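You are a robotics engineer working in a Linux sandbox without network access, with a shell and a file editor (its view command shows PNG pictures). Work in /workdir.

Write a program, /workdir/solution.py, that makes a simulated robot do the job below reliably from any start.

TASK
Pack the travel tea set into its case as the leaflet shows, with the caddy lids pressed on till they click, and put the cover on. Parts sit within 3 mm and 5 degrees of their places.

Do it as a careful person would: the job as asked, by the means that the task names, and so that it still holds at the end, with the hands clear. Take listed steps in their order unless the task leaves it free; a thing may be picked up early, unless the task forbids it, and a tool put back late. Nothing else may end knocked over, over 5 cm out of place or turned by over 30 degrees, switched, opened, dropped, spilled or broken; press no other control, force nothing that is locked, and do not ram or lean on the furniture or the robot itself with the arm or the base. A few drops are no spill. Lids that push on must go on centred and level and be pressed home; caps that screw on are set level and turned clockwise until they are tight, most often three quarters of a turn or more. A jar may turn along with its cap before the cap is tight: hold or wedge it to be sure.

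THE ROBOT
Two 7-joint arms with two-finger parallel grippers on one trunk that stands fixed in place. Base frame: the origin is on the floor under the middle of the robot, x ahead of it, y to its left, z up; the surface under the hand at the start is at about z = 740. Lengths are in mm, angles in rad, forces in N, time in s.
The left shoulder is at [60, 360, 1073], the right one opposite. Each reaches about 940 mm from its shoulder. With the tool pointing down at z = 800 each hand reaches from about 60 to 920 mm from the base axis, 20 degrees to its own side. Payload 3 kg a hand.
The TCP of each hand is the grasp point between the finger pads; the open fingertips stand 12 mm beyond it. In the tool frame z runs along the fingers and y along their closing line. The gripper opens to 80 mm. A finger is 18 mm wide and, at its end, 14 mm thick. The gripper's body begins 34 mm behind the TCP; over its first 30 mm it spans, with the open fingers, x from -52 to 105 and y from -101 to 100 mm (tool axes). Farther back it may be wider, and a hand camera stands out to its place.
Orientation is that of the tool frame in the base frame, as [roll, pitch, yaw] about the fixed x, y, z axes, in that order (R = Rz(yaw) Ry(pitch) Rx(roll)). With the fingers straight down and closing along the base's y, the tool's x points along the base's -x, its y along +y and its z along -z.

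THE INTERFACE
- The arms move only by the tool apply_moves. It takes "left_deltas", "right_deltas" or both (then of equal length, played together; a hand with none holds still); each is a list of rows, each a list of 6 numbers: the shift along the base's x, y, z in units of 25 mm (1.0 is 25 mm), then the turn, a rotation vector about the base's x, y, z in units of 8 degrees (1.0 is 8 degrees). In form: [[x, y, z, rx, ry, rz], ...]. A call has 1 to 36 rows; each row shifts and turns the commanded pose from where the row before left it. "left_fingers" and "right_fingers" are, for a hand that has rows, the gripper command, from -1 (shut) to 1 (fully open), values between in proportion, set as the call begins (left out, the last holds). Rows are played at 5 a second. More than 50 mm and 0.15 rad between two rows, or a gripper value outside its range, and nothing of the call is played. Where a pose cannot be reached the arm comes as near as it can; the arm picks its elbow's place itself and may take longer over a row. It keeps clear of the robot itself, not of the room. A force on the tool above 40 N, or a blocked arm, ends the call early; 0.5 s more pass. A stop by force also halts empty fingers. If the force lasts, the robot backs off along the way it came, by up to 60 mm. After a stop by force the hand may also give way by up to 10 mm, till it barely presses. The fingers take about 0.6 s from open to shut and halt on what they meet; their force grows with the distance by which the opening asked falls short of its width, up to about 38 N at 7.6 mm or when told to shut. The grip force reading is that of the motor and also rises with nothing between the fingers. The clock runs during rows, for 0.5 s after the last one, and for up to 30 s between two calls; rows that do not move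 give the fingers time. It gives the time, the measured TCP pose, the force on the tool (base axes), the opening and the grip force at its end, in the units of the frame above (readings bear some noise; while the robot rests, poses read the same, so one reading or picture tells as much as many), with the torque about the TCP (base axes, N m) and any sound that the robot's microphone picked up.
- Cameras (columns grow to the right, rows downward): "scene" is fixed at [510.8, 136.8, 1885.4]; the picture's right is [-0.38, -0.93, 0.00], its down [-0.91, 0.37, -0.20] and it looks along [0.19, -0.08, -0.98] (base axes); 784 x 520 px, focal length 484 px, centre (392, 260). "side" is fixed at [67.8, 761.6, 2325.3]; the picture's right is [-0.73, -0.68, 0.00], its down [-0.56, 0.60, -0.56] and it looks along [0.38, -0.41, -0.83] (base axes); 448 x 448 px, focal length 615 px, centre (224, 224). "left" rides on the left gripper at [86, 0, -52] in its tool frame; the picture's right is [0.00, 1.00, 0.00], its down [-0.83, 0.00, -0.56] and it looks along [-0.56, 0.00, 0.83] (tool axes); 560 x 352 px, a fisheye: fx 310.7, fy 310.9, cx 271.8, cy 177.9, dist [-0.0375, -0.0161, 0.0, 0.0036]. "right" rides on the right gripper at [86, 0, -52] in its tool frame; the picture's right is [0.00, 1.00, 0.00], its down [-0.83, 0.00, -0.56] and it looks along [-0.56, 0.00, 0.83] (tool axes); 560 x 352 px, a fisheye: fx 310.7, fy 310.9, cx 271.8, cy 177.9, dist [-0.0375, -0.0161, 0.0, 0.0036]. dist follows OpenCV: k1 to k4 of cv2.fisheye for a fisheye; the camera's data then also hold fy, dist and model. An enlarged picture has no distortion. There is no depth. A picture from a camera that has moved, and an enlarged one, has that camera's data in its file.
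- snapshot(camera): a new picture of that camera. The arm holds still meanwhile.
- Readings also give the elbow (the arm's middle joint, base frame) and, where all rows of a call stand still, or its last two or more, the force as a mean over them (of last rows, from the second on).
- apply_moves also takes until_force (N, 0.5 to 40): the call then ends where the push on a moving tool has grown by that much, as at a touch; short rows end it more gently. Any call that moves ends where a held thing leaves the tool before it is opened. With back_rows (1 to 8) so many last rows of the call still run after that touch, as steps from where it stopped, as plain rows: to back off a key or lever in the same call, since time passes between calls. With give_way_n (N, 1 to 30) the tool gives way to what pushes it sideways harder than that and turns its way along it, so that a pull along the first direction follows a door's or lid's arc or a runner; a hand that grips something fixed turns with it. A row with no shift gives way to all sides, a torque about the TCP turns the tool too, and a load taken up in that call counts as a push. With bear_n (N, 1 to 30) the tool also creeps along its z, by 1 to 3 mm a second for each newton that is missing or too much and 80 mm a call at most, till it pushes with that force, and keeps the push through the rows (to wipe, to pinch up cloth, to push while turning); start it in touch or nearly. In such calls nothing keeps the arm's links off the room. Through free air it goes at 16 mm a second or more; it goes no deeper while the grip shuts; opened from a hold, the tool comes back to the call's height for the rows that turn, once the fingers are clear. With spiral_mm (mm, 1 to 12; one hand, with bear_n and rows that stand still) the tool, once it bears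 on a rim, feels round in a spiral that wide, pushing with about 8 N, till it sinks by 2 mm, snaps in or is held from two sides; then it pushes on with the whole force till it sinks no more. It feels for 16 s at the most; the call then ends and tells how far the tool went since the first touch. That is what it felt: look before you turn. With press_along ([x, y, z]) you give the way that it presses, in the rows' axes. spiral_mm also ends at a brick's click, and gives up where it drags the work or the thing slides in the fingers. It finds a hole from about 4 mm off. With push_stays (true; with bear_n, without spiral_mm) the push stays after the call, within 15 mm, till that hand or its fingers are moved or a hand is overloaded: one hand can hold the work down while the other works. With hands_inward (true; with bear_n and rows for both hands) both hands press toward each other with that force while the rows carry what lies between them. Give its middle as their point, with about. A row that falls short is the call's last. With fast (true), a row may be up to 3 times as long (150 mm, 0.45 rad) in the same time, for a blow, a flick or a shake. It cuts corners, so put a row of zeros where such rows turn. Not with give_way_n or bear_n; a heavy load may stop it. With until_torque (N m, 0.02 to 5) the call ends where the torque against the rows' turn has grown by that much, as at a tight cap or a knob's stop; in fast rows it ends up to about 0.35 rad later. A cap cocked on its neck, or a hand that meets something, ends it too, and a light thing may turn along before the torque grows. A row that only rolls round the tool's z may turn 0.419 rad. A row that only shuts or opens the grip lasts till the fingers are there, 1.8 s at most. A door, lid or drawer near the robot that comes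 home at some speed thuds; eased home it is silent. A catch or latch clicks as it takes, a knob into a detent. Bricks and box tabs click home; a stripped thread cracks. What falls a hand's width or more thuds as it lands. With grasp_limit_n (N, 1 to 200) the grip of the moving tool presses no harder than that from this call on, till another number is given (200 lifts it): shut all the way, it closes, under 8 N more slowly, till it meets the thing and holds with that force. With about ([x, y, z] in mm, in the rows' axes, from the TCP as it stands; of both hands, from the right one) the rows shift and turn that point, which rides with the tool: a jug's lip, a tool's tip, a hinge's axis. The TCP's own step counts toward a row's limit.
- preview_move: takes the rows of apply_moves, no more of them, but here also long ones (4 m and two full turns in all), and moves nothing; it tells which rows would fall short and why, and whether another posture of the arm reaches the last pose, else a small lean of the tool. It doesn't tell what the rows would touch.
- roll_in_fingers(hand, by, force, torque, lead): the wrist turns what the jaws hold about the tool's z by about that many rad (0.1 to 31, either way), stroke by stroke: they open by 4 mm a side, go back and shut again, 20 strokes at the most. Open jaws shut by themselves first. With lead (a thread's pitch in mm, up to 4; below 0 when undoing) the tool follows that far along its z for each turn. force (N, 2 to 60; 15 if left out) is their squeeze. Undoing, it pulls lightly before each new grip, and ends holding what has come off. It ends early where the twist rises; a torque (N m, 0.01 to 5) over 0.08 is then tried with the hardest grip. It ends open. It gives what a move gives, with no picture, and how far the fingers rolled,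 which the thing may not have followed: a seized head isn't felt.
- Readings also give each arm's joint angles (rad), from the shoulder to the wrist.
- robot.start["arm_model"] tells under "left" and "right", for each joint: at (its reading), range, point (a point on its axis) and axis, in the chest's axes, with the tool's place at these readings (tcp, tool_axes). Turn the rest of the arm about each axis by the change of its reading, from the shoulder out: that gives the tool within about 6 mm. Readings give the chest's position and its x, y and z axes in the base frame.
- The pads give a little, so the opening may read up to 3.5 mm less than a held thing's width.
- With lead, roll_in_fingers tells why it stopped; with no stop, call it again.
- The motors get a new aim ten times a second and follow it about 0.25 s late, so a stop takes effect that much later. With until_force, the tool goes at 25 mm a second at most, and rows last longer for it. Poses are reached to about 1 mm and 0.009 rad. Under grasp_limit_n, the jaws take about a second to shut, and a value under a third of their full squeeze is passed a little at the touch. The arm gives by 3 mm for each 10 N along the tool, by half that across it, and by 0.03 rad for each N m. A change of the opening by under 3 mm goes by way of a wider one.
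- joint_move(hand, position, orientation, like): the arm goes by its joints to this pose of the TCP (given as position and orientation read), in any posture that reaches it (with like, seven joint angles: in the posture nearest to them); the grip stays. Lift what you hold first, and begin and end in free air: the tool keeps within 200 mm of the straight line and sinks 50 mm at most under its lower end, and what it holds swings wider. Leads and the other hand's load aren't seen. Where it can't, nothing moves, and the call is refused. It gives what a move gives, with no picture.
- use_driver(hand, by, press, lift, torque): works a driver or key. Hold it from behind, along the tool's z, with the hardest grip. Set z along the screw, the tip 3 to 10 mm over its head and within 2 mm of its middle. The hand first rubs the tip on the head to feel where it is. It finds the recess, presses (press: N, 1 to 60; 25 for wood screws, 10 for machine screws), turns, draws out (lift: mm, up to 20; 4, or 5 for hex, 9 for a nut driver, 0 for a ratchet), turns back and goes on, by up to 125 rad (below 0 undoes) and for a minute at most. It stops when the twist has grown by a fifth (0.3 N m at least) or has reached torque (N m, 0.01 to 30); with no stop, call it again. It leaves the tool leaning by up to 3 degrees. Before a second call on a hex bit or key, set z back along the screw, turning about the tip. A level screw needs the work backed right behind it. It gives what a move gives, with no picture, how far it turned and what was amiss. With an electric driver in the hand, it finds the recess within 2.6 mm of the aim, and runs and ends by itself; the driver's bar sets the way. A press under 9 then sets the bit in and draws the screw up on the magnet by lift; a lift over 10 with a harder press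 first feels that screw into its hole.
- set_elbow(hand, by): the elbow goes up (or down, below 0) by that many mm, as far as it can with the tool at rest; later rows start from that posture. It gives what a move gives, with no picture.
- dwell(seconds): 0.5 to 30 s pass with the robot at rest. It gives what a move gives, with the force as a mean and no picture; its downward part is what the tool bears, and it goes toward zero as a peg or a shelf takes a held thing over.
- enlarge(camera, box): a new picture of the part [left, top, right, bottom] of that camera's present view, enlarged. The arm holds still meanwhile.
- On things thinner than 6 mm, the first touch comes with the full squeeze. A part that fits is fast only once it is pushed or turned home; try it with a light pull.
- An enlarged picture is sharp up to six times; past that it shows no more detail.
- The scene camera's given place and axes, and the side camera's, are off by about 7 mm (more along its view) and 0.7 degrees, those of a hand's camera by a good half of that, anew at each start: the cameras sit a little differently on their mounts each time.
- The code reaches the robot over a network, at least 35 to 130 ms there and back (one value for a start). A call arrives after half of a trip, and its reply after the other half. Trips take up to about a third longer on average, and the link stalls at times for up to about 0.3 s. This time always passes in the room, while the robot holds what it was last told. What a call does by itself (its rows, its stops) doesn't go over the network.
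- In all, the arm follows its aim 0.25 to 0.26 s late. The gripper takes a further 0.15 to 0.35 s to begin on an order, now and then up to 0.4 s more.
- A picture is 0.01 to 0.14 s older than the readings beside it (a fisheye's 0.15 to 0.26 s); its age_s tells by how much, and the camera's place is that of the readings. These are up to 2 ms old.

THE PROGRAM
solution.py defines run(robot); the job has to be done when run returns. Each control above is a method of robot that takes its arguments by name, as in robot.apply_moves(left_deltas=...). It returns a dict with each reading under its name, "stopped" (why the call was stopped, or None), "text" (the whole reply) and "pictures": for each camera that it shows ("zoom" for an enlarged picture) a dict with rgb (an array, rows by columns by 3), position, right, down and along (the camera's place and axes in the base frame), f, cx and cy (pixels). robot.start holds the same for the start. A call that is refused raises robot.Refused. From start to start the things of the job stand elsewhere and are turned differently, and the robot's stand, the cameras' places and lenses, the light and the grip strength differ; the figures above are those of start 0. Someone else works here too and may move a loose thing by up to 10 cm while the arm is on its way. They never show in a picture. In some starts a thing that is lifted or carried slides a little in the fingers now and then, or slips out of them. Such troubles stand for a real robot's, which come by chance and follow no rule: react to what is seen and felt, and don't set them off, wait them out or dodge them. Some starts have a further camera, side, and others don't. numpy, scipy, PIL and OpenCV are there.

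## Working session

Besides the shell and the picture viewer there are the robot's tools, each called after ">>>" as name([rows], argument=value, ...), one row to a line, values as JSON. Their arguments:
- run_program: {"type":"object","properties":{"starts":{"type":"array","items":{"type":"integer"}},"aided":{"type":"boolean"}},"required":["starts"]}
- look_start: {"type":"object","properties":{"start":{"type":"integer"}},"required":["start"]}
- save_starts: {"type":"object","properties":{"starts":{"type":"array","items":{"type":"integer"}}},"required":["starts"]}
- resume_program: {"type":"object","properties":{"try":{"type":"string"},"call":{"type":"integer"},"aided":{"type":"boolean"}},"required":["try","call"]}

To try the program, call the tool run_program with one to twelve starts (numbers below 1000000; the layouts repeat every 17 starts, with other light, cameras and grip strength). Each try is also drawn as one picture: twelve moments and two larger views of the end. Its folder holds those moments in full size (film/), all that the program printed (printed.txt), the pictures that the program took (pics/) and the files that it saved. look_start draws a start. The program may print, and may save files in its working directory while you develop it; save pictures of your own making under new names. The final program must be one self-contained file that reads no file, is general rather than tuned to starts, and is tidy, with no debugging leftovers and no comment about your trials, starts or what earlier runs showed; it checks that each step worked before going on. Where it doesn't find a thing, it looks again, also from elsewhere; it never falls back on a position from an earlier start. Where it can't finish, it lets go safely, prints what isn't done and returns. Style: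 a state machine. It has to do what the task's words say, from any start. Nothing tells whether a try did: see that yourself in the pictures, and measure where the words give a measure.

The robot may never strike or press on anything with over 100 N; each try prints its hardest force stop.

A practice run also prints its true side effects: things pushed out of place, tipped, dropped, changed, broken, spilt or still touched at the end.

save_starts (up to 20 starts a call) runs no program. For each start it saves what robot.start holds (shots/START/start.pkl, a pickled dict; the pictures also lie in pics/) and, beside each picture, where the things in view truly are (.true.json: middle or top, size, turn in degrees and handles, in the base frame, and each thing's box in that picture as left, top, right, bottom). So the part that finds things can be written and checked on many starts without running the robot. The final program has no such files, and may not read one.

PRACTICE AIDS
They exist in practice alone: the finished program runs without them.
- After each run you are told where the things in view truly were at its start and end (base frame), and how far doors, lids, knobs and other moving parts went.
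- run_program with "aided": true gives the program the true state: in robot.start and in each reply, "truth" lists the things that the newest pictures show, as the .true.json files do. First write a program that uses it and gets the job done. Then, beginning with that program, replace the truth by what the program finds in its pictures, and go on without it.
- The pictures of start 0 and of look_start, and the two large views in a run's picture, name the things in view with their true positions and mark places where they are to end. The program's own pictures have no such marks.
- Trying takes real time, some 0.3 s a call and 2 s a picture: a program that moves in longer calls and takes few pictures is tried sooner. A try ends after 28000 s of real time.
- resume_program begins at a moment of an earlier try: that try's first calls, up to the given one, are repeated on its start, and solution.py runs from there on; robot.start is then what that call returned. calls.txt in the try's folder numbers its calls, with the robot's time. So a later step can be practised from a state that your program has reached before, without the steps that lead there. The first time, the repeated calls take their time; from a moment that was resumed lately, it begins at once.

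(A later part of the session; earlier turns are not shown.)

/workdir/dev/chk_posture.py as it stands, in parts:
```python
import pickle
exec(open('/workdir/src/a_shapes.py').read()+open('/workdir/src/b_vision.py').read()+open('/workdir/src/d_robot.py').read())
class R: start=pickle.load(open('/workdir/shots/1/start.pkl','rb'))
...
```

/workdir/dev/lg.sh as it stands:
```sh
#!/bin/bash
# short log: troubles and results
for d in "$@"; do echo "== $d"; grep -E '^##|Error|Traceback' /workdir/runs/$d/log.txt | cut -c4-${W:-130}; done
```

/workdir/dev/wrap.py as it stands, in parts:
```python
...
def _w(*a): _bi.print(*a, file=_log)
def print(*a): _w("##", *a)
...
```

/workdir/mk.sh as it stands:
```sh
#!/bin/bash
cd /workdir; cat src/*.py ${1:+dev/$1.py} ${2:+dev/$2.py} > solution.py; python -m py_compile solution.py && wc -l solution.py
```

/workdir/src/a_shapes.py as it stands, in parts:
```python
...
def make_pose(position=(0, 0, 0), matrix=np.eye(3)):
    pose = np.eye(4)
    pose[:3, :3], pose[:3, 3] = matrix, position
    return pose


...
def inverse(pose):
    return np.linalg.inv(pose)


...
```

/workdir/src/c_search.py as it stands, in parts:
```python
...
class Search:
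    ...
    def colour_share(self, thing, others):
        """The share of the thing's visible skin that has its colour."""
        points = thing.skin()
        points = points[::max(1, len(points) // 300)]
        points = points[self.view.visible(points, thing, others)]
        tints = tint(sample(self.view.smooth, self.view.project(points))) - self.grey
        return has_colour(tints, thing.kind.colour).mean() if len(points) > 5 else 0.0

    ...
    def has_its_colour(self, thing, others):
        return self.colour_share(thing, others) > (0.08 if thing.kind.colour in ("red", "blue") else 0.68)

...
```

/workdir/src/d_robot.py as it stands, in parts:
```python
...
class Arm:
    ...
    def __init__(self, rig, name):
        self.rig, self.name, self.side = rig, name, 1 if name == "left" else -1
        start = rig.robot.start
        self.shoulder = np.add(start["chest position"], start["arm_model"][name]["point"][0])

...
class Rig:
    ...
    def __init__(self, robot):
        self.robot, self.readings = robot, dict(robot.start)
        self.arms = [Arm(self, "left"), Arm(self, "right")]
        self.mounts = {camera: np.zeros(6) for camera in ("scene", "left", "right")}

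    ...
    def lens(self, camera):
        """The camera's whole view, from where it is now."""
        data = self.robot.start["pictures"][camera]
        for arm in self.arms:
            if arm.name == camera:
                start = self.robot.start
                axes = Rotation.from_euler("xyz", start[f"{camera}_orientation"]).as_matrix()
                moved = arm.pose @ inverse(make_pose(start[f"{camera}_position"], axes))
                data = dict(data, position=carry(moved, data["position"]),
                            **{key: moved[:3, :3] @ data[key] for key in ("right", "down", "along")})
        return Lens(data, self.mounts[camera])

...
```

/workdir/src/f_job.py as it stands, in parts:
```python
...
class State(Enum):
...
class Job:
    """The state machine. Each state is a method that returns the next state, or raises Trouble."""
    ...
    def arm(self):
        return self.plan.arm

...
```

```bash
cd /workdir && cat src/f_job.py
```

```text
# ---------------------------------------------------------------- the job

TABLE = 740.0       # about; it is measured by touch
FINGERTIP = np.array([0.0, 0.0, 12.0])
BARE_CORK = (-110.0, 5.0, CASE_TOP)


@dataclass(eq=False)
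class Slot:
    """A place in the case, as the leaflet shows it."""
    step: int
    name: str
    kind: Kind
    place: tuple            # x, y and z in the case's frame
    host: "Slot" = None     # the slot whose thing it rests on
    thing: Thing = None     # what has been packed there
    failures: int = 0


def leaflet_slots():
    """The places in the order in which they are filled."""
    def pocket(step, name, kind, key):
        return Slot(step, name, kind, (*POCKETS[key][:2], POCKET_FLOOR))

    def on(step, name, kind, host, height):
        return Slot(step, name, kind, tuple(np.add(host.place, UP * height)), host)

    cups = [pocket(3, f"lower cup {i}", CUP, f"cup {i}") for i in (1, 2, 3)]
    blue, red = pocket(5, "blue caddy", BLUE_CADDY, "blue"), pocket(5, "red caddy", RED_CADDY, "red")
    pitcher, teapot = pocket(7, "pitcher", PITCHER, "pitcher"), pocket(7, "teapot", TEAPOT, "teapot")
    infuser = on(8, "infuser", INFUSER, teapot, 15.7)
    return [Slot(2, "scoop", SCOOP, (np.mean(SCOOP_SLOT[:2]), np.mean(SCOOP_SLOT[2:]), SLOT_FLOOR)), *cups,
            *(on(4, f"upper cup {i}", CUP, cup, 9.0) for i, cup in enumerate(cups, 1)), blue, red,
            *(on(6, f"lid of the {tin.name}", CADDY_LID, tin, 50.0) for tin in (blue, red)), pitcher, teapot,
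            on(8, "strainer", STRAINER, pitcher, 40.4), infuser, on(9, "teapot lid", TEAPOT_LID, infuser, 37.3),
            Slot(10, "cover", COVER, (0, 0, CASE_RIM))]


class State(Enum):
    CALIBRATE = auto()
    SURVEY = auto()
    CHOOSE = auto()
    APPROACH = auto()
    GRASP = auto()
    TUG = auto()
    CARRY = auto()
    SEAT = auto()
    RELEASE = auto()
    PRESS = auto()
    VERIFY = auto()
    RECOVER = auto()
    FINISH = auto()
    DONE = auto()


def surroundings(point, radius, height):
    return np.vstack([circle(*point[:2], point[2] + z, radius, radius / 3)[0] for z in (0, height)])


class Job:
    """The state machine. Each state is a method that returns the next state, or raises Trouble."""

    def __init__(self, robot):
        self.rig, self.slots, self.table = Rig(robot), leaflet_slots(), TABLE
        self.case, self.loose, self.table_top = None, [], None
        self.slot = self.plan = self.held = None
        self.troubles, self.clicked = 0, False

    def run(self, state=State.CALIBRATE):
        while state is not State.DONE:
            try:
                state = getattr(self, state.name.lower())()
            except (Trouble, self.rig.robot.Refused) as trouble:
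                print(f"{state.name.lower()}: {trouble}")
                state = State.DONE if state is State.FINISH else State.RECOVER

    # ---- what is where

    @property
    def arm(self):
        return self.plan.arm

    @property
    def idle_arm(self):
        return next(arm for arm in self.rig.arms if arm is not self.arm)

    def open_slots(self):
        return [slot for slot in self.slots if not slot.thing]

    def packed(self):
        return [slot.thing for slot in self.slots if slot.thing]

    def others(self, *but):
        return [thing for thing in [self.case, *self.packed(), *self.loose] if thing and thing not in but]

    def missing(self):
        wanted = [slot.kind for slot in self.open_slots()]
        for thing in self.loose:
            wanted.remove(thing.kind)
        return wanted

    def goal(self, slot):
        goal = self.case.pose @ upright(*slot.place)
        if slot.host and slot.host.thing:
            goal[:2, 3] = carry(slot.host.thing.pose, UP * slot.host.kind.height)[:2]
        return goal

    def destination(self):
        """The held thing's goal, turned as planned."""
        if not self.slot:
            return self.plan.goal
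        goal = self.goal(self.slot)
        spin = yaw_of(self.plan.goal) - yaw_of(goal)
        period = self.held.kind.period
        return goal @ upright(0, 0, 0, spin - wrap(spin, period) if period else spin)

    def refit(self, thing, views, reach=4.0, give=np.inf):
        """Fits a thing anew near its known pose. Returns whether it is there.

        It keeps its height and its lean, unless the pictures put them off by more than give (mm or 1.5 degrees each).
        """
        others = self.others(thing)
        near, far = Thing(thing.kind, thing.pose), Thing(thing.kind, thing.pose)
        slide(far, views[0], others, reach, max(0.5, reach / 8))
        best = near if fit(near, views, others) > fit(far, views, others) - 0.01 else far
        free = Thing(thing.kind, best.pose)
        if fit(free, views, others, FREE, (3.0, 2.0, 1.2, 0.7, 0.5)) < 0.45 and best.match < 0.45:
            return False
        change = difference(free.pose, best.pose)
        self.last_change = (change, best.match, free.match)
        if max(abs(change[2]), norm(change[3:5]) / (1.5 * DEG)) > give and free.match > best.match + 0.03 * give:
            best = free
        if thing is self.case:
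            for content in self.packed():
                content.pose = best.pose @ inverse(thing.pose) @ content.pose
        thing.pose, thing.match = best.pose, best.match
        return True

    # ---- plans

    def planner(self, thing, others=None):
        return Planner(self.rig.arms, thing, others or self.others(thing), self.table)

    def spots(self, thing):
        """Upright poses on the table, those first that are near the thing and near a shoulder."""
        def effort(spot):
            return norm(spot - thing.position) + min(norm(spot[:2] - arm.shoulder[:2]) for arm in self.rig.arms) / 2

        places = [spot for spot in workspace_grid(self.table, 25.0).reshape(-1, 3)
                  if cv2.pointPolygonTest(self.table_top, tuple(spot[:2]), True) > 0]
        turns = np.array([0, -25, 25, -50, 50] if thing.kind.period else [0]) * DEG
        return [upright(*spot, yaw_of(thing.pose) + turn) for spot in sorted(places, key=effort) for turn in turns]

    def candidates(self, slot):
        goal = self.goal(slot)[:3, 3]
        return sorted((thing for thing in self.loose if thing.kind is slot.kind), key=lambda t: norm(t.position - goal))

    def early_plan(self):
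        """A move of the teapot, if the tall caddies, once in the case, would bar the way to it."""
        slot = next(slot for slot in self.slots if slot.kind is TEAPOT)
        earlier = [s for s in self.slots[:self.slots.index(slot)] if not s.thing]
        teapot, goal = self.candidates(slot)[0], self.goal(slot)
        staying = [thing for thing in self.others(teapot) if thing not in self.loose
                   or all(thing.kind is not s.kind for s in earlier)]
        later = self.planner(teapot, staying + [Thing(s.kind, self.goal(s)) for s in earlier])
        late = later.direct(goal) or later.by_way_of(self.spots(teapot), goal)
        if late and late.cost < 16:
            return None
        early = self.planner(teapot).by_way_of(self.spots(teapot), goal, later)
        return early if early and (not late or early.cost < late.cost - 2) else None

    def clearing_plan(self, thing):
        """A move that takes the thing's nearest neighbour out of the way."""
        for other in sorted(self.loose, key=lambda other: norm(other.position - thing.position)):
            if other is not thing and other.kind is not COVER and norm(other.position - thing.position) < 190:
                goal = self.goal(next(slot for slot in self.open_slots() if slot.kind is other.kind))
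                spots = [spot for spot in self.spots(other) if norm(spot[:3, 3] - thing.position) > 210]
                plan = self.planner(other).by_way_of(spots, goal)
                if plan:
                    return plan
        return None

    # ---- moves and looks

    def travel(self, arm, target, opening=None):
        """Up, across and down to the target, high enough for the hand and what it holds."""
        held = self.held if self.plan and arm is self.arm else None
        relief = Relief(self.others(held), self.table)
        points = hand_points(arm.width if held else FULL_OPENING)
        if held:
            points = np.vstack([points, carry(inverse(self.plan.grasp), held.kind.skin)])
        stops, path = arm.way(arm.pose, target)
        level = (path[:, 2, 3] + relief.rise(path, points, 16)).max() + 12
        stops = [shifted(stop, UP * max(level - stop[2, 3], 0)) for stop in stops]
        arm.move(*stops, target, opening=opening, stride=32.0 if held else 46.0, rest=2)

    def park(self, *arms):
        for arm in arms:
            if norm(arm.pose[:3, 3] - arm.home()[:3, 3]) > 20:
                lifted = shifted(arm.pose, UP * max(self.table + 170 - arm.pose[2, 3], 0))
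                arm.move(*arm.way(lifted, arm.home())[0], opening=FULL_OPENING, rest=0)

    def over(self, thing, pose, clearance):
        """The tool pose raised until the TCP stands that far over the thing's top."""
        return shifted(pose, UP * (thing.skin()[:, 2].max() + clearance - pose[2, 3]))

    def look_around(self, point, radius, height):
        return self.rig.look(self.arm.name, surroundings(point, radius, height))

    def watch_case(self):
        """A view of the case, and of the cover over it, from the idle hand."""
        arm, middle = self.idle_arm, self.case.position + UP * 50
        viewpoint = arm.viewpoint(middle, 420.0, tool_axes(-arm.side * 45 * DEG, -15 * DEG))
        if norm(viewpoint[:3, 3] - arm.pose[:3, 3]) > 15:
            arm.move(viewpoint, opening=FULL_OPENING, rest=2)
        return self.rig.look(arm.name, surroundings(self.case.position, 175.0, 170.0))

    def views_of_case(self, arm, case):
        """Pictures of the case from all round."""
        views = []
        for turn, tilt, lean, aside, distance in ((-40, -8, 0, 0, 280), (10, 0, -22, -110, 270), (10, 0, 22, 110, 270),
                                                  (90, 0, 14 * arm.side, 0, 260), (160, 18, 0, 0, 230)):
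            axes = tool_axes(arm.bearing(case.position) - arm.side * turn * DEG, tilt * DEG, lean * DEG)
            pose = arm.viewpoint(case.position + UP * CASE_TOP + aside * axes[:, 1] * (1, 1, 0), distance, axes)
            if arm.reaches(pose, 15):
                arm.move(pose, rest=2)
                views.append(self.rig.look(arm.name, case.middle + 1.2 * (case.skin() - case.middle)))
        return views

    def touch_cork(self, arm, case):
        """The height of the table, from a touch on the case's cork."""
        point = carry(case.pose, np.array(BARE_CORK))
        pose = make_pose(point + UP * (FINGERTIP[2] + 8), tool_axes(arm.bearing(point)))
        arm.move(shifted(arm.drawn_in(pose, 760), UP * 130), shifted(pose, UP * 90), pose, opening=0.0)
        touched = arm.play([shifted(pose, -UP * 14)], 1.3, until_force=4.0)
        height = carry(arm.pose, FINGERTIP)[2] - CASE_TOP
        if not touched or abs(height - case.position[2]) > 5:
            raise Trouble("the cork is not where it was seen")
        return height

    # ---- the states

    def calibrate(self):
        """Finds the case, and on it the table's height and the corrections of the cameras' mounts."""
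        self.park(*self.rig.arms)
        scene = View(self.rig.call("snapshot", camera="scene")["pictures"]["scene"], self.rig.mounts["scene"])
        guesses = Search(scene, self.table).guesses(CASE)
        if not guesses:
            raise Trouble("the case is not in sight")
        case, mounts = Thing(CASE, guesses[0]), self.rig.mounts
        for arm in self.rig.arms:
            views = self.views_of_case(arm, case)
            for height_is_known in (False, True) if arm is self.rig.arms[0] else (True,):
                slack = [30, 30, 1e-6 if height_is_known else 5, 1e-6, 1e-6, 0.1]
                mount, misfit = calibrate(views, case, [], mounts[arm.name], slack)
                if misfit > 0.6 or len(views) < 3:
                    raise Trouble(f"the {arm.name} camera's views of the case do not agree")
                if not height_is_known:
                    self.table = case.pose[2, 3] = self.touch_cork(arm, case)
            mounts[arm.name] = mount
            self.park(arm)
        view = self.rig.panorama(case.middle + 1.3 * (case.skin() - case.middle))
        mounts["scene"], _ = calibrate([view], case, [], mounts["scene"], np.full(6, 1e-6))
        self.case = case
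        return State.SURVEY

    def survey(self):
        """Finds every thing that is still to be packed."""
        self.park(*self.rig.arms)
        view = self.rig.panorama(workspace_grid(self.table, 20.0).reshape(-1, 3))
        self.loose = []
        self.loose = Search(view, self.table).find(self.missing(), self.others())
        if self.table_top is None:
            self.table_top = cv2.convexHull(np.float32([thing.position[:2] for thing in self.others()]))
        if self.missing():
            raise Trouble("not found: " + ", ".join(kind.name for kind in self.missing()))
        return State.CHOOSE

    def choose(self):
        """Plans the easiest move of the leaflet's next step, or else a move that makes way for it."""
        waiting = self.open_slots()
        if not waiting:
            return State.FINISH
        due = list({slot.kind: slot for slot in reversed(waiting) if slot.step == waiting[0].step}.values())[::-1]
        self.slot, self.plan = None, self.early_plan() if waiting[0].kind is BLUE_CADDY and len(due) == 2 else None
        if self.plan:
            return State.APPROACH
        options = [(self.planner(thing).direct(self.goal(slot)), slot) for slot in due for thing in self.candidates(slot)[:2]]
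        options = [option for option in options if option[0]]
        if all(plan.cost > 12 for plan, _ in options):
            thing = self.candidates(due[0])[0]
            detour = self.planner(thing).by_way_of(self.spots(thing), self.goal(due[0]))
            detour = detour or (None if options else self.clearing_plan(thing))
            options += [(detour, None)] if detour else []
        if not options:
            raise Trouble(f"no way to take the {due[0].name}")
        self.plan, self.slot = min(options, key=lambda option: option[0].cost)
        return State.APPROACH

    def approach(self):
        """Hovers over the thing and measures where it is."""
        arm, thing = self.arm, self.plan.thing
        self.park(self.idle_arm)
        self.travel(arm, self.over(thing, thing.pose @ self.plan.grasp, 45), self.plan.opening)
        view, before = self.look_around(thing.position, thing.kind.radius + 20, thing.kind.height), thing.pose
        if thing.kind in (TEAPOT, PITCHER):
            swivel(thing, view, self.others(thing), np.r_[-12:13:3, 168:193:3] * DEG, 5, 1.0)
        if not self.refit(thing, [view], 8.0):
            raise Trouble(f"the {thing.kind.name} is not where it was")
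        if abs(difference(thing.pose, before)[5]) > 8 * DEG:
            return State.CHOOSE
        return State.GRASP

    def grasp(self):
        arm, thing = self.arm, self.plan.thing
        pick = thing.pose @ self.plan.grasp
        above = self.over(thing, pick, 16)
        arm.move(above)
        arm.trim(above, tolerance=0.8, tries=2)
        if arm.play([pick], 8.0, until_force=7.0):
            raise Trouble(f"the fingers met something beside the {thing.kind.name}")
        arm.trim(pick, tolerance=0.8, tries=2)
        self.plan.grasp = inverse(thing.pose) @ arm.pose
        arm.grip(0.0, 6, grasp_limit_n=thing.kind.squeeze)
        if not (-6 if self.plan.lifted else -16) < arm.width - thing.kind.width < 3.5:
            raise Trouble(f"the fingers closed to {arm.width:.0f} mm on the {thing.kind.name}")
        self.held = thing
        return State.CARRY if self.plan.lifted else State.TUG

    def tug(self):
        """Slides a thing that the fingers reach only by its near side."""
        arm, thing = self.arm, self.held
        stopped = arm.play([shifted(self.plan.goal, UP) @ self.plan.grasp], 6.0, until_force=12.0)
        moved = arm.pose @ inverse(self.plan.grasp)
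        thing.pose = upright(*moved[:2, 3], self.table, yaw_of(moved))
        if stopped:
            raise Trouble(f"the {thing.kind.name} did not slide freely")
        return State.RELEASE

    def measure_held(self, view):
        """Finds how the thing lies in the fingers."""
        thing = self.held
        thing.pose = self.arm.pose @ inverse(self.plan.grasp)
        if not self.refit(thing, [view], 4.0, 0.0 if thing.kind is COVER else 1.2):
            raise Trouble(f"the {thing.kind.name} is not in the fingers as it was")
        self.plan.grasp = inverse(thing.pose) @ self.arm.pose

    def raised(self, goal, margin, clearance):
        """The tool pose at which the held thing hangs that far over all that is within the margin of its goal."""
        rise = Relief(self.others(self.held), self.table).rise(goal, self.held.kind.skin, margin)
        return shifted(goal, UP * (rise + clearance)) @ self.plan.grasp

    def carry(self):
        """Brings the thing over its place, and measures both."""
        thing, goal = self.held, self.destination()
        self.travel(self.arm, self.raised(goal, 8 if thing.kind is not COVER else 30, 14))
        height = self.arm.pose[2, 3] - goal[2, 3] + 10
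        view = self.watch_case() if thing.kind is COVER else self.look_around(goal[:3, 3], 85.0, height)
        self.measure_held(view)
        if self.slot and not self.refit(self.case, [view]):
            raise Trouble("the case is not where it was")
        if self.slot and self.slot.host:
            self.refit(self.slot.host.thing, [view], 2.0)
        return State.SEAT

    def seat(self):
        """Lowers the thing until it sits; on a rim, it feels for the opening."""
        arm, thing, goal = self.arm, self.held, self.destination()
        if arm.play([self.raised(goal, 3, 3)], 16.0, until_force=8.0):
            raise Trouble(f"the {thing.kind.name} met something over its place")
        if thing.kind is COVER:
            self.measure_held(self.watch_case())
        foot = inverse(self.plan.grasp)[:3, 3]
        arm.trim(self.raised(goal, 3, 3), foot, turn=(0.25 if thing.kind is COVER else 0.9) * DEG)

        def short():
            return carry(arm.pose, foot)[2] - goal[2, 3]

        arm.play([shifted(arm.pose, -UP * (short() + 2.5))], 5.0, until_force=6.0)
        self.clicked = bool(self.rig.readings["heard"])
        allowed = 6.5 if thing.kind is CADDY_LID else 2.2
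        if short() > allowed and self.slot:
            print("spiral at", round(short(), 1))
            arm.apply(np.zeros((2, 6)), bear_n=9.0, spiral_mm=3.0, press_along=[0, 0, -1])
        print(self.slot and self.slot.name, "short", round(short(), 1))
        if short() > allowed:
            raise Trouble(f"the {thing.kind.name} stopped {short():.0f} mm short of its place")
        thing.pose = goal
        return State.RELEASE

    def release(self):
        arm, thing = self.arm, self.held
        arm.grip(thing.kind.width + thing.kind.spread)
        self.held = None
        arm.move(self.over(thing, arm.pose, 45), stride=20.0, rest=2)
        return State.PRESS if self.slot and thing.kind is CADDY_LID and not self.clicked else State.VERIFY

    def press(self):
        """Presses a caddy lid home with the shut fingers."""
        arm, lid = self.arm, self.plan.thing
        home = make_pose(carry(lid.pose, UP * lid.kind.height) + FINGERTIP, tool_axes(arm.split(arm.pose)[3]))
        arm.move(shifted(home, UP * 14), opening=0.0, rest=3)
        arm.trim(shifted(home, UP * 14), FINGERTIP, 0.7)
        arm.play([shifted(arm.pose, -UP * 29)], 2.0, until_force=36.0)
        clicked, left = self.rig.readings["heard"], arm.pose[2, 3] - home[2, 3]
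        print("press", clicked, round(left, 1))
        arm.move(shifted(home, UP * 45), opening=60.0, rest=2)
        if not clicked and left > 2.0:
            raise Trouble("the caddy lid did not click")
        return State.VERIFY

    def verify(self):
        """Looks whether the thing sits in its place."""
        thing, slot = self.plan.thing, self.slot
        view = self.watch_case() if thing.kind is COVER else self.look_around(thing.position, 75.0, thing.kind.height)
        if slot and thing.kind is not COVER:
            self.refit(self.case, [view])
        if not self.refit(thing, [view], 4.0 if self.plan.lifted else 12.0, 2.0):
            raise Trouble(f"the {thing.kind.name} is not where it was put")
        if slot:
            miss = inverse(self.case.pose @ upright(*slot.place)) @ thing.pose
            print(slot.name, miss[:3, 3].round(1), round(lean_of(miss) / DEG, 1), round(yaw_of(miss) / DEG, 1), round(thing.match, 2))
            self.loose.remove(thing)
            slot.thing = thing
        return State.CHOOSE

    def recover(self):
        self.troubles += 1
        if self.troubles > 6 or not self.plan:
            return State.FINISH
        arm = self.arm
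        if self.held and abs(arm.width - self.held.kind.width) < 6 and self.plan.lifted:
            return State.CARRY
        self.held = None
        arm.move(shifted(arm.pose, UP * 50), opening=self.plan.opening, stride=20.0)
        return State.SURVEY

    def finish(self):
        self.park(*self.rig.arms)
        return State.DONE


def run(robot):
    Job(robot).run()
```

View /workdir/start0/pics/000_scene.png

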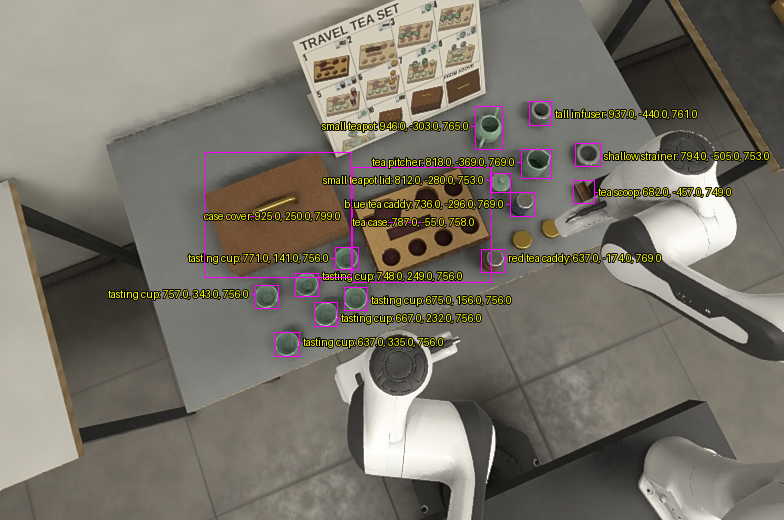

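```bash
cd /workdir && ls runs runs/013_start0 | head -120 && W=170 dev/lg.sh 013_start0 013_start1 013_start2; tail -30 runs/013_start0/log.txt | cut -c1-220
```

```text
runs:
002_start1
003_start1
004_start1
005_start0
005_start1
005_start2
005_start3
005_start4
005_start5
005_start6
005_start7
005_start8
006_start1
007_start1
008_start1
009_start0
009_start1
009_start2
010_start2
010_start6
011_start0
011_start2
012_start2
013_start0
013_start1
013_start2

runs/013_start0:
calls.txt
f001_approach_scoop.pkl
f002_carry_scoop.pkl
f003_carry_case.pkl
f004_verify_case.pkl
f005_verify_scoop.pkl
f006_approach_cup.pkl
f007_carry_cup.pkl
f008_carry_case.pkl
f009_verify_case.pkl
f010_verify_cup.pkl
f011_approach_cup.pkl
f012_carry_cup.pkl
f013_carry_case.pkl
f014_verify_case.pkl
f015_verify_cup.pkl
f016_approach_cup.pkl
f017_carry_cup.pkl
f018_carry_case.pkl
f019_verify_case.pkl
f020_verify_cup.pkl
f021_approach_cup.pkl
f022_carry_cup.pkl
f023_carry_case.pkl
f024_carry_cup.pkl
f025_verify_case.pkl
f026_verify_cup.pkl
f027_approach_cup.pkl
f028_carry_cup.pkl
f029_carry_case.pkl
f030_carry_cup.pkl
f031_verify_case.pkl
f032_verify_cup.pkl
f033_approach_cup.pkl
f034_carry_cup.pkl
f035_carry_case.pkl
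f036_carry_cup.pkl
f037_verify_case.pkl
f038_verify_cup.pkl
f039_approach_blue_caddy.pkl
f040_carry_blue_caddy.pkl
f041_carry_case.pkl
f042_verify_case.pkl
f043_verify_blue_caddy.pkl
f044_approach_red_caddy.pkl
f045_carry_red_caddy.pkl
f046_carry_case.pkl
f047_verify_case.pkl
f048_verify_red_caddy.pkl
f049_approach_caddy_lid.pkl
f050_carry_caddy_lid.pkl
f051_carry_case.pkl
f052_carry_blue_caddy.pkl
f053_verify_case.pkl
f054_verify_caddy_lid.pkl
f055_approach_caddy_lid.pkl
f056_carry_caddy_lid.pkl
f057_carry_case.pkl
f058_carry_red_caddy.pkl
f059_verify_case.pkl
f060_verify_caddy_lid.pkl
f061_approach_pitcher.pkl
f062_carry_pitcher.pkl
f063_carry_case.pkl
f064_verify_case.pkl
f065_verify_pitcher.pkl
f066_approach_teapot.pkl
f067_verify_teapot.pkl
f068_approach_teapot.pkl
f069_carry_teapot.pkl
f070_carry_case.pkl
f071_verify_case.pkl
f072_verify_teapot.pkl
f073_approach_strainer.pkl
f074_carry_strainer.pkl
f075_carry_case.pkl
f076_carry_pitcher.pkl
f077_verify_case.pkl
f078_verify_strainer.pkl
f079_approach_infuser.pkl
f080_carry_infuser.pkl
f081_carry_case.pkl
f082_carry_teapot.pkl
f083_verify_case.pkl
f084_verify_infuser.pkl
f085_approach_teapot_lid.pkl
f086_carry_teapot_lid.pkl
f087_carry_case.pkl
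f088_carry_infuser.pkl
f089_verify_case.pkl
f090_verify_teapot_lid.pkl
== 013_start0
scoop short 0.0
scoop [-0.9 -0.6  0. ] 0.0 -180.0 0.76
lower cup 1 short -0.1
lower cup 1 [-1.   1.5 -0. ] 0.0 82.4 0.77
lower cup 2 short 0.4
lower cup 2 [ 0.  -0.9  0. ] 0.0 75.1 0.8
lower cup 3 short -0.1
lower cup 3 [ 0.9 -0.8  0. ] 0.0 22.5 0.81
upper cup 1 short -0.3
upper cup 1 [-0.9  1.5  0. ] 0.0 67.4 0.77
upper cup 2 short -0.1
upper cup 2 [-0.2  0.8  0. ] 0.0 67.4 0.74
upper cup 3 short -1.1
upper cup 3 [0.1 0.2 0. ] 0.0 60.1 0.83
blue caddy short -0.5
blue caddy [ 0.9 -0.1  0. ] 0.0 104.9 0.83
red caddy short -0.0
red caddy [-0.6 -0.3  0. ] 0.0 90.0 0.86
lid of the blue caddy short -0.6
lid of the blue caddy [ 0.4  0.3 -0. ] 0.0 97.6 0.78
lid of the red caddy short -0.3
lid of the red caddy [-0.9 -0.1 -0. ] 0.0 104.9 0.81
pitcher short -0.4
pitcher [ 0.5 -0.5  0. ] 0.0 -2.6 0.8
teapot short 0.0
teapot [ 0.3 -0.3 -0. ] 0.0 -1.2 0.67
strainer short -0.5
strainer [ 1.  -0.5 -0. ] 0.0 119.9 0.9
infuser short 0.5
infuser [ 1.3 -1.5  0. ] 0.0 97.6 0.74
teapot lid short -0.1
teapot lid [ 2.2 -2.5  0. ] 0.0 74.9 0.91
approach: the cover is not where it was
choose: no way to take the cover
== 013_start1
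survey: not found: cover
== 013_start2
calibrate: the right camera's views of the case do not agree
  c293 t621.8 r n2 d[  0.3  -0.9 -10. ] -> [835.8   7.1 852.3] ytl[ 44.1 -25.7  -0.3] F[-0.2 -0.7 -0.2] w13.1 g18.5 {'until_force': 8.0}  
  c294 t622.8 r n2 d[-0.8  0.   0.1] -> [835.9   7.2 852.6] ytl[ 44.1 -25.7  -0.3] F[-0.9  0.1 -0.3] w13.1 g18.3   
  c295 t623.8 r n2 d[-0.9 -0.1 -0.2] -> [833.9   7.3 853.1] ytl[ 44.1 -25.7  -0.3] F[-0.8  0.6 -1.1] w13.1 g18.8   
  c296 t624.8 r n2 d[ 1.1 -0.2 -0.7] -> [835.7   7.3 852.2] ytl[ 44.1 -25.7  -0.2] F[-0.3 -0.5  1.2] w13.1 g18.5   
  c297 t625.7 r n2 d[-0.7 -0.2  0.2] -> [834.6   6.9 853. ] ytl[ 44.1 -25.7  -0.3] F[ 0.  -0.2 -0.8] w13.1 g18.5   
  c298 t627.3 r n5 d[  0.    0.  -12.1] -> [834.5   6.7 843.3] ytl[ 44.1 -25.9  -0.2] F[-0.8 -0.4  4. ] w13.1 g18.2 {'until_force': 6.0}  
## teapot lid short -0.1
RELEASE teapot lid
  c299 t629.5 r n4 d[0. 0. 0.] -> [834.5   6.6 843.3] ytl[ 44.1 -25.7  -0.2] F[-0.6 -0.6  0.4] w19.0 g0.1 {'right_fingers': -0.525}  
  c300 t631.1 r n5 d[ 0.   0.  38.5] -> [834.8   6.9 878.9] ytl[ 44.1 -25.7  -0.2] F[ 0.9  0.8 -0.7] w19.0 g0.1   
VERIFY teapot lid
  f089_verify_case c301 ok=True m0.88 at[786.9 -55.6 740.2] yaw-90.98 lean0.0 moved[-0.5  0.2 -0. ] [-0.  -0.  -0.1] free[ 0.3  0.3 -0.7] [ 0.2 -0.3 -0.2] m0.88>0.95
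  f090_verify_teapot_lid c301 ok=True m0.91 at[835.5   7.4 811.2] yaw-16.04 lean0.0 moved[-1.  -0.4  0. ] [ 0. -0. -0.] free[-0.2 -0.2  0.2] [-0.   0.1 -0. ] m0.91>0.91
## teapot lid [ 2.2 -2.5  0. ] 0.0 74.9 0.91
CHOOSE teapot lid
  plan left cover at[925.1 249.6 740.2] to[786.9 -55.6 766.2] cost2.8 liftedTrue grasp[  0.    1.5 112.6] open41.0 cpu0.2
APPROACH cover
  c302 t636.4 r n19 d[-424.8 -437.   154.2] -> [ 409.8 -430.2 1032.7] ytl[ 0.  -0.5  0.1] F[-0.9  0.9 -0.8] w79.8 g0.0 {'right_fingers': 1.0}  
  c303 t643.3 l n23 d[ 512.9 -179.2 -132.7] -> [923.8 250.  899.5] ytl[-89.9  -0.1  29.9] F[-0.4 -0.4  0.2] w40.5 g0.1 {'left_fingers': 0.02499999999999991}  
  f091_approach_cover c304 ok=False m0.66 at[925.1 249.6 740.2] yaw90.02 lean0.0 moved[0. 0. 0.] [0. 0. 0.]
## approach: the cover is not where it was
RECOVER cover
  c305 t645.4 l n5 d[ 0.  0. 50.] -> [923.9 250.1 950.3] ytl[-89.9  -0.2  29.9] F[-0.7 -0.5 -0.5] w40.5 g0.2 {'left_fingers': 0.02499999999999991}  
SURVEY cover
  c306 t650.5 l n21 d[-513.9  179.8   82.8] -> [ 409.9  430.1 1034.6] ytl[-0.2  0.1  0.3] F[ 0.6 -0.1 -0.8] w79.7 g0.0 {'left_fingers': 1.0}  
  cover [1005.8  238.8  740.2] 90 m0.67
CHOOSE cover
## choose: no way to take the cover
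RECOVER 
FINISH 
```

```bash
cd /workdir && python - <<'E'
import re
p='src/d_robot.py'; s=open(p).read()
s=s.replace("        start = rig.robot.start\n        self.shoulder = np.add(start[\"chest position\"], start[\"arm_model\"][name][\"point\"][0])","        self.shoulder = np.add(rig.start[\"chest position\"], rig.start[\"arm_model\"][name][\"point\"][0])")
s=s.replace("self.robot, self.readings = robot, dict(robot.start)","self.robot, self.start, self.readings = robot, robot.start, dict(robot.start)")
s=s.replace("data = self.robot.start[\"pictures\"][camera]","data = self.start[\"pictures\"][camera]")
s=s.replace("""                start = self.robot.start
                axes = Rotation.from_euler("xyz", start[f"{camera}_orientation"]).as_matrix()
                moved = arm.pose @ inverse(make_pose(start[f"{camera}_position"], axes))""","""                axes = Rotation.from_euler("xyz", self.start[f"{camera}_orientation"]).as_matrix()
                moved = arm.pose @ inverse(make_pose(self.start[f"{camera}_position"], axes))""")
open(p,'w').write(s)
p='src/c_search.py'; s=open(p).read()
s=s.replace("""        return self.colour_share(thing, others) > (0.08 if thing.kind.colour in ("red", "blue") else 0.68)""","""        return self.colour_share(thing, others) > {"red": 0.08, "blue": 0.08, "wood": 0.45}.get(thing.kind.colour, 0.68)""")
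open(p,'w').write(s)
E
cat > dev/drv4.py <<'E'
# cover first, on the empty case
def run(robot):
    try:
        job = Job(robot); job.slots[-1].step = 1; job.slots.insert(0, job.slots.pop())
        _ch = Job.choose
        Job.choose = lambda self: State.FINISH if self.slots[0].thing else _ch(self)
        job.run()
    except Exception:
        _w(_tb.format_exc()); _bi.print(_tb.format_exc()[-700:])
E
./mk.sh wrap drv4; head -c 1500 runs/013_start0/calls.txt; ls runs/013_start0/pics | head -20; ls runs/013_start0/pics | wc -l
```

```text
1654 solution.py
1 2.6 s apply_moves
2 4.8 s apply_moves
3 4.8 s snapshot
4 11.0 s apply_moves
5 11.1 s enlarge
6 14.8 s apply_moves
7 14.9 s enlarge
8 17.5 s apply_moves
9 17.6 s enlarge
10 21.7 s apply_moves
11 21.7 s enlarge
12 26.1 s apply_moves
13 26.2 s enlarge
14 37.0 s apply_moves
15 39.5 s apply_moves
16 46.5 s apply_moves
17 50.5 s apply_moves
18 50.6 s enlarge
19 54.3 s apply_moves
20 54.4 s enlarge
21 57.0 s apply_moves
22 57.0 s enlarge
23 61.8 s apply_moves
24 61.9 s enlarge
25 66.3 s apply_moves
26 66.4 s enlarge
27 76.3 s apply_moves
28 76.4 s enlarge
29 76.9 s enlarge
30 77.0 s enlarge
31 77.1 s enlarge
32 77.2 s enlarge
33 77.3 s enlarge
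34 77.4 s enlarge
35 77.5 s enlarge
36 94.4 s apply_moves
37 94.5 s enlarge
38 95.6 s apply_moves
39 96.8 s apply_moves
40 99.4 s apply_moves
41 104.9 s apply_moves
42 105.0 s enlarge
43 106.9 s apply_moves
44 107.9 s apply_moves
45 108.8 s apply_moves
46 109.8 s apply_moves
47 110.8 s apply_moves
48 112.4 s apply_moves
49 114.6 s apply_moves
50 116.2 s apply_moves
51 116.3 s enlarge
52 123.7 s apply_moves
53 127.9 s apply_moves
54 127.9 s enlarge
55 129.1 s apply_moves
56 130.5 s apply_moves
57 133.1 s apply_moves
58 135.8 s apply_moves
59 135.9 s enlarge
60 138.2 s apply_moves
61 139.2 s apply_moves
62 140.4 s apply_moves
63 141.3 s apply_moves
64 142.7 s apply_moves
65 145.6 s apply_moves
66 147.2 s apply_moves
67 147.3 s enlarge
68 152.8 s apply_moves
69 152.9 s enlarge
70 154.0 s apply_moves
71 155.4 s apply_moves
72 158.2 s apply_moves000_left.json
000_left.png
000_right.json
000_right.png
000_scene.json
000_scene.png
000_side.json
000_side.png
003_scene.json
003_scene.png
006_zoom.json
006_zoom.png
008_zoom.json
008_zoom.png
011_zoom.json
011_zoom.png
013_zoom.json
013_zoom.png
016_zoom.json
016_zoom.png
162
```

>>> run_program(starts=[1,3,4])

```text
start 1: the program ran to its end; ended at 138 s after 52 calls; force stops 0; side effects: none; picture: runs/014_start1/film.png
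truly, at the start (base frame, mm): tea case middle [741.0, -70.0, 758.0], turned -90.0 degrees; small teapot middle [919.0, -213.0, 765.0], turned -64.0 degrees; tall infuser middle [903.0, -364.0, 761.0], turned -86.0 degrees; small teapot lid middle [825.0, -264.0, 753.0], turned -88.0 degrees; tea pitcher middle [821.0, -372.0, 769.0], turned -81.0 degrees; shallow strainer middle [884.0, -478.0, 753.0], turned -62.0 degrees; tasting cup middle [635.0, 171.0, 756.0], turned -90.0 degrees; tasting cup middle [663.0, 257.0, 756.0], turned -77.0 degrees; tasting cup middle [643.0, 348.0, 756.0], turned -111.0 degrees; tasting cup middle [753.0, 157.0, 756.0], turned -102.0 degrees; tasting cup middle [759.0, 231.0, 756.0], turned -95.0 degrees; tasting cup middle [761.0, 363.0, 756.0], turned -102.0 degrees; red tea caddy middle [743.0, -265.0, 769.0], turned -102.0 degrees; blue tea caddy middle [719.0, -330.0, 769.0], turned -86.0 degrees; tea scoop middle [732.0, -446.0, 749.0], turned 14.0 degrees; case cover middle [918.0, 298.0, 799.0], turned -92.0 degrees
truly, at the end (base frame, mm): tea case middle [741.0, -70.0, 758.0], turned -90.0 degrees; small teapot middle [919.0, -213.0, 765.0], turned -64.0 degrees; tall infuser middle [903.0, -364.0, 761.0], turned -86.0 degrees; small teapot lid middle [825.0, -264.0, 753.0], turned -88.0 degrees; tea pitcher middle [821.0, -372.0, 769.0], turned -81.0 degrees; shallow strainer middle [884.0, -478.0, 753.0], turned -62.0 degrees; tasting cup middle [635.0, 171.0, 756.0], turned -90.0 degrees; tasting cup middle [663.0, 257.0, 756.0], turned -77.0 degrees; tasting cup middle [643.0, 348.0, 756.0], turned -111.0 degrees; tasting cup middle [753.0, 157.0, 756.0], turned -102.0 degrees; tasting cup middle [759.0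, 231.0, 756.0], turned -95.0 degrees; tasting cup middle [761.0, 363.0, 756.0], turned -102.0 degrees; red tea caddy middle [743.0, -265.0, 769.0], turned -102.0 degrees; blue tea caddy middle [719.0, -330.0, 769.0], turned -86.0 degrees; tea scoop middle [732.0, -446.0, 749.0], turned 14.0 degrees; case cover middle [741.0, -70.0, 825.0], turned -90.0 degrees

start 3: the program ran to its end; ended at 157 s after 66 calls; force stops 0; side effects: none; picture: runs/014_start3/film.png
truly, at the start (base frame, mm): tea case middle [768.0, -65.0, 758.0], turned -96.0 degrees; small teapot middle [955.0, -315.0, 765.0], turned -55.0 degrees; tall infuser middle [913.0, -472.0, 761.0], turned -73.0 degrees; small teapot lid middle [847.0, -285.0, 753.0], turned -96.0 degrees; tea pitcher middle [809.0, -369.0, 769.0], turned -107.0 degrees; shallow strainer middle [833.0, -465.0, 753.0], turned -88.0 degrees; tasting cup middle [652.0, 139.0, 756.0], turned -110.0 degrees; tasting cup middle [659.0, 250.0, 756.0], turned -91.0 degrees; tasting cup middle [672.0, 333.0, 756.0], turned -104.0 degrees; tasting cup middle [743.0, 160.0, 756.0], turned -85.0 degrees; tasting cup middle [760.0, 237.0, 756.0], turned -87.0 degrees; tasting cup middle [756.0, 328.0, 756.0], turned -110.0 degrees; red tea caddy middle [733.0, -258.0, 769.0], turned -98.0 degrees; blue tea caddy middle [730.0, -345.0, 769.0], turned -90.0 degrees; tea scoop middle [657.0, -444.0, 749.0], turned 19.0 degrees; case cover middle [925.0, 250.0, 799.0], turned -90.0 degrees
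truly, at the end (base frame, mm): tea case middle [768.0, -65.0, 758.0], turned -96.0 degrees; small teapot middle [955.0, -315.0, 765.0], turned -55.0 degrees; tall infuser middle [913.0, -472.0, 761.0], turned -73.0 degrees; small teapot lid middle [847.0, -285.0, 753.0], turned -96.0 degrees; tea pitcher middle [809.0, -369.0, 769.0], turned -107.0 degrees; shallow strainer middle [833.0, -465.0, 753.0], turned -88.0 degrees; tasting cup middle [652.0, 139.0, 756.0], turned -110.0 degrees; tasting cup middle [659.0, 250.0, 756.0], turned -91.0 degrees; tasting cup middle [672.0, 333.0, 756.0], turned -104.0 degrees; tasting cup middle [743.0, 160.0, 756.0], turned -85.0 degrees; tasting cup middle [760.0, 237.0, 756.0], turned -87.0 degrees; tasting cup middle [756.0, 328.0, 756.0], turned -110.0 degrees; red tea caddy middle [733.0, -258.0, 769.0], turned -98.0 degrees; blue tea caddy middle [730.0, -345.0, 769.0], turned -90.0 degrees; tea scoop middle [657.0, -444.0, 749.0], turned 19.0 degrees; case cover middle [769.0, -66.0, 825.0], turned -96.0 degrees

start 4: the program ran to its end; ended at 169 s after 71 calls; force stops 0; side effects: none; picture: runs/014_start4/film.png
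truly, at the start (base frame, mm): tea case middle [785.0, -56.0, 758.0], turned -86.0 degrees; small teapot middle [922.0, -284.0, 765.0], turned -73.0 degrees; tall infuser middle [911.0, -405.0, 761.0], turned -117.0 degrees; small teapot lid middle [721.0, -254.0, 753.0], turned -77.0 degrees; tea pitcher middle [797.0, -353.0, 769.0], turned -95.0 degrees; shallow strainer middle [817.0, -497.0, 753.0], turned -61.0 degrees; tasting cup middle [628.0, 98.0, 756.0], turned -93.0 degrees; tasting cup middle [687.0, 192.0, 756.0], turned -84.0 degrees; tasting cup middle [675.0, 303.0, 756.0], turned -86.0 degrees; tasting cup middle [767.0, 167.0, 756.0], turned -97.0 degrees; tasting cup middle [771.0, 262.0, 756.0], turned -86.0 degrees; tasting cup middle [753.0, 353.0, 756.0], turned -76.0 degrees; red tea caddy middle [638.0, -214.0, 769.0], turned -100.0 degrees; blue tea caddy middle [716.0, -367.0, 769.0], turned -95.0 degrees; tea scoop middle [694.0, -484.0, 749.0], turned -9.0 degrees; case cover middle [925.0, 250.0, 799.0], turned -90.0 degrees
truly, at the end (base frame, mm): tea case middle [784.0, -55.0, 758.0], turned -86.0 degrees; small teapot middle [922.0, -284.0, 765.0], turned -73.0 degrees; tall infuser middle [911.0, -405.0, 761.0], turned -117.0 degrees; small teapot lid middle [721.0, -254.0, 753.0], turned -77.0 degrees; tea pitcher middle [797.0, -353.0, 769.0], turned -95.0 degrees; shallow strainer middle [817.0, -497.0, 753.0], turned -61.0 degrees; tasting cup middle [628.0, 98.0, 756.0], turned -93.0 degrees; tasting cup middle [687.0, 192.0, 756.0], turned -84.0 degrees; tasting cup middle [675.0, 303.0, 756.0], turned -86.0 degrees; tasting cup middle [767.0, 167.0, 756.0], turned -97.0 degrees; tasting cup middle [771.0, 262.0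, 756.0], turned -86.0 degrees; tasting cup middle [753.0, 353.0, 756.0], turned -76.0 degrees; red tea caddy middle [638.0, -214.0, 769.0], turned -100.0 degrees; blue tea caddy middle [716.0, -367.0, 769.0], turned -95.0 degrees; tea scoop middle [694.0, -484.0, 749.0], turned -9.0 degrees; case cover middle [783.0, -55.0, 825.0], turned -86.0 degrees
```

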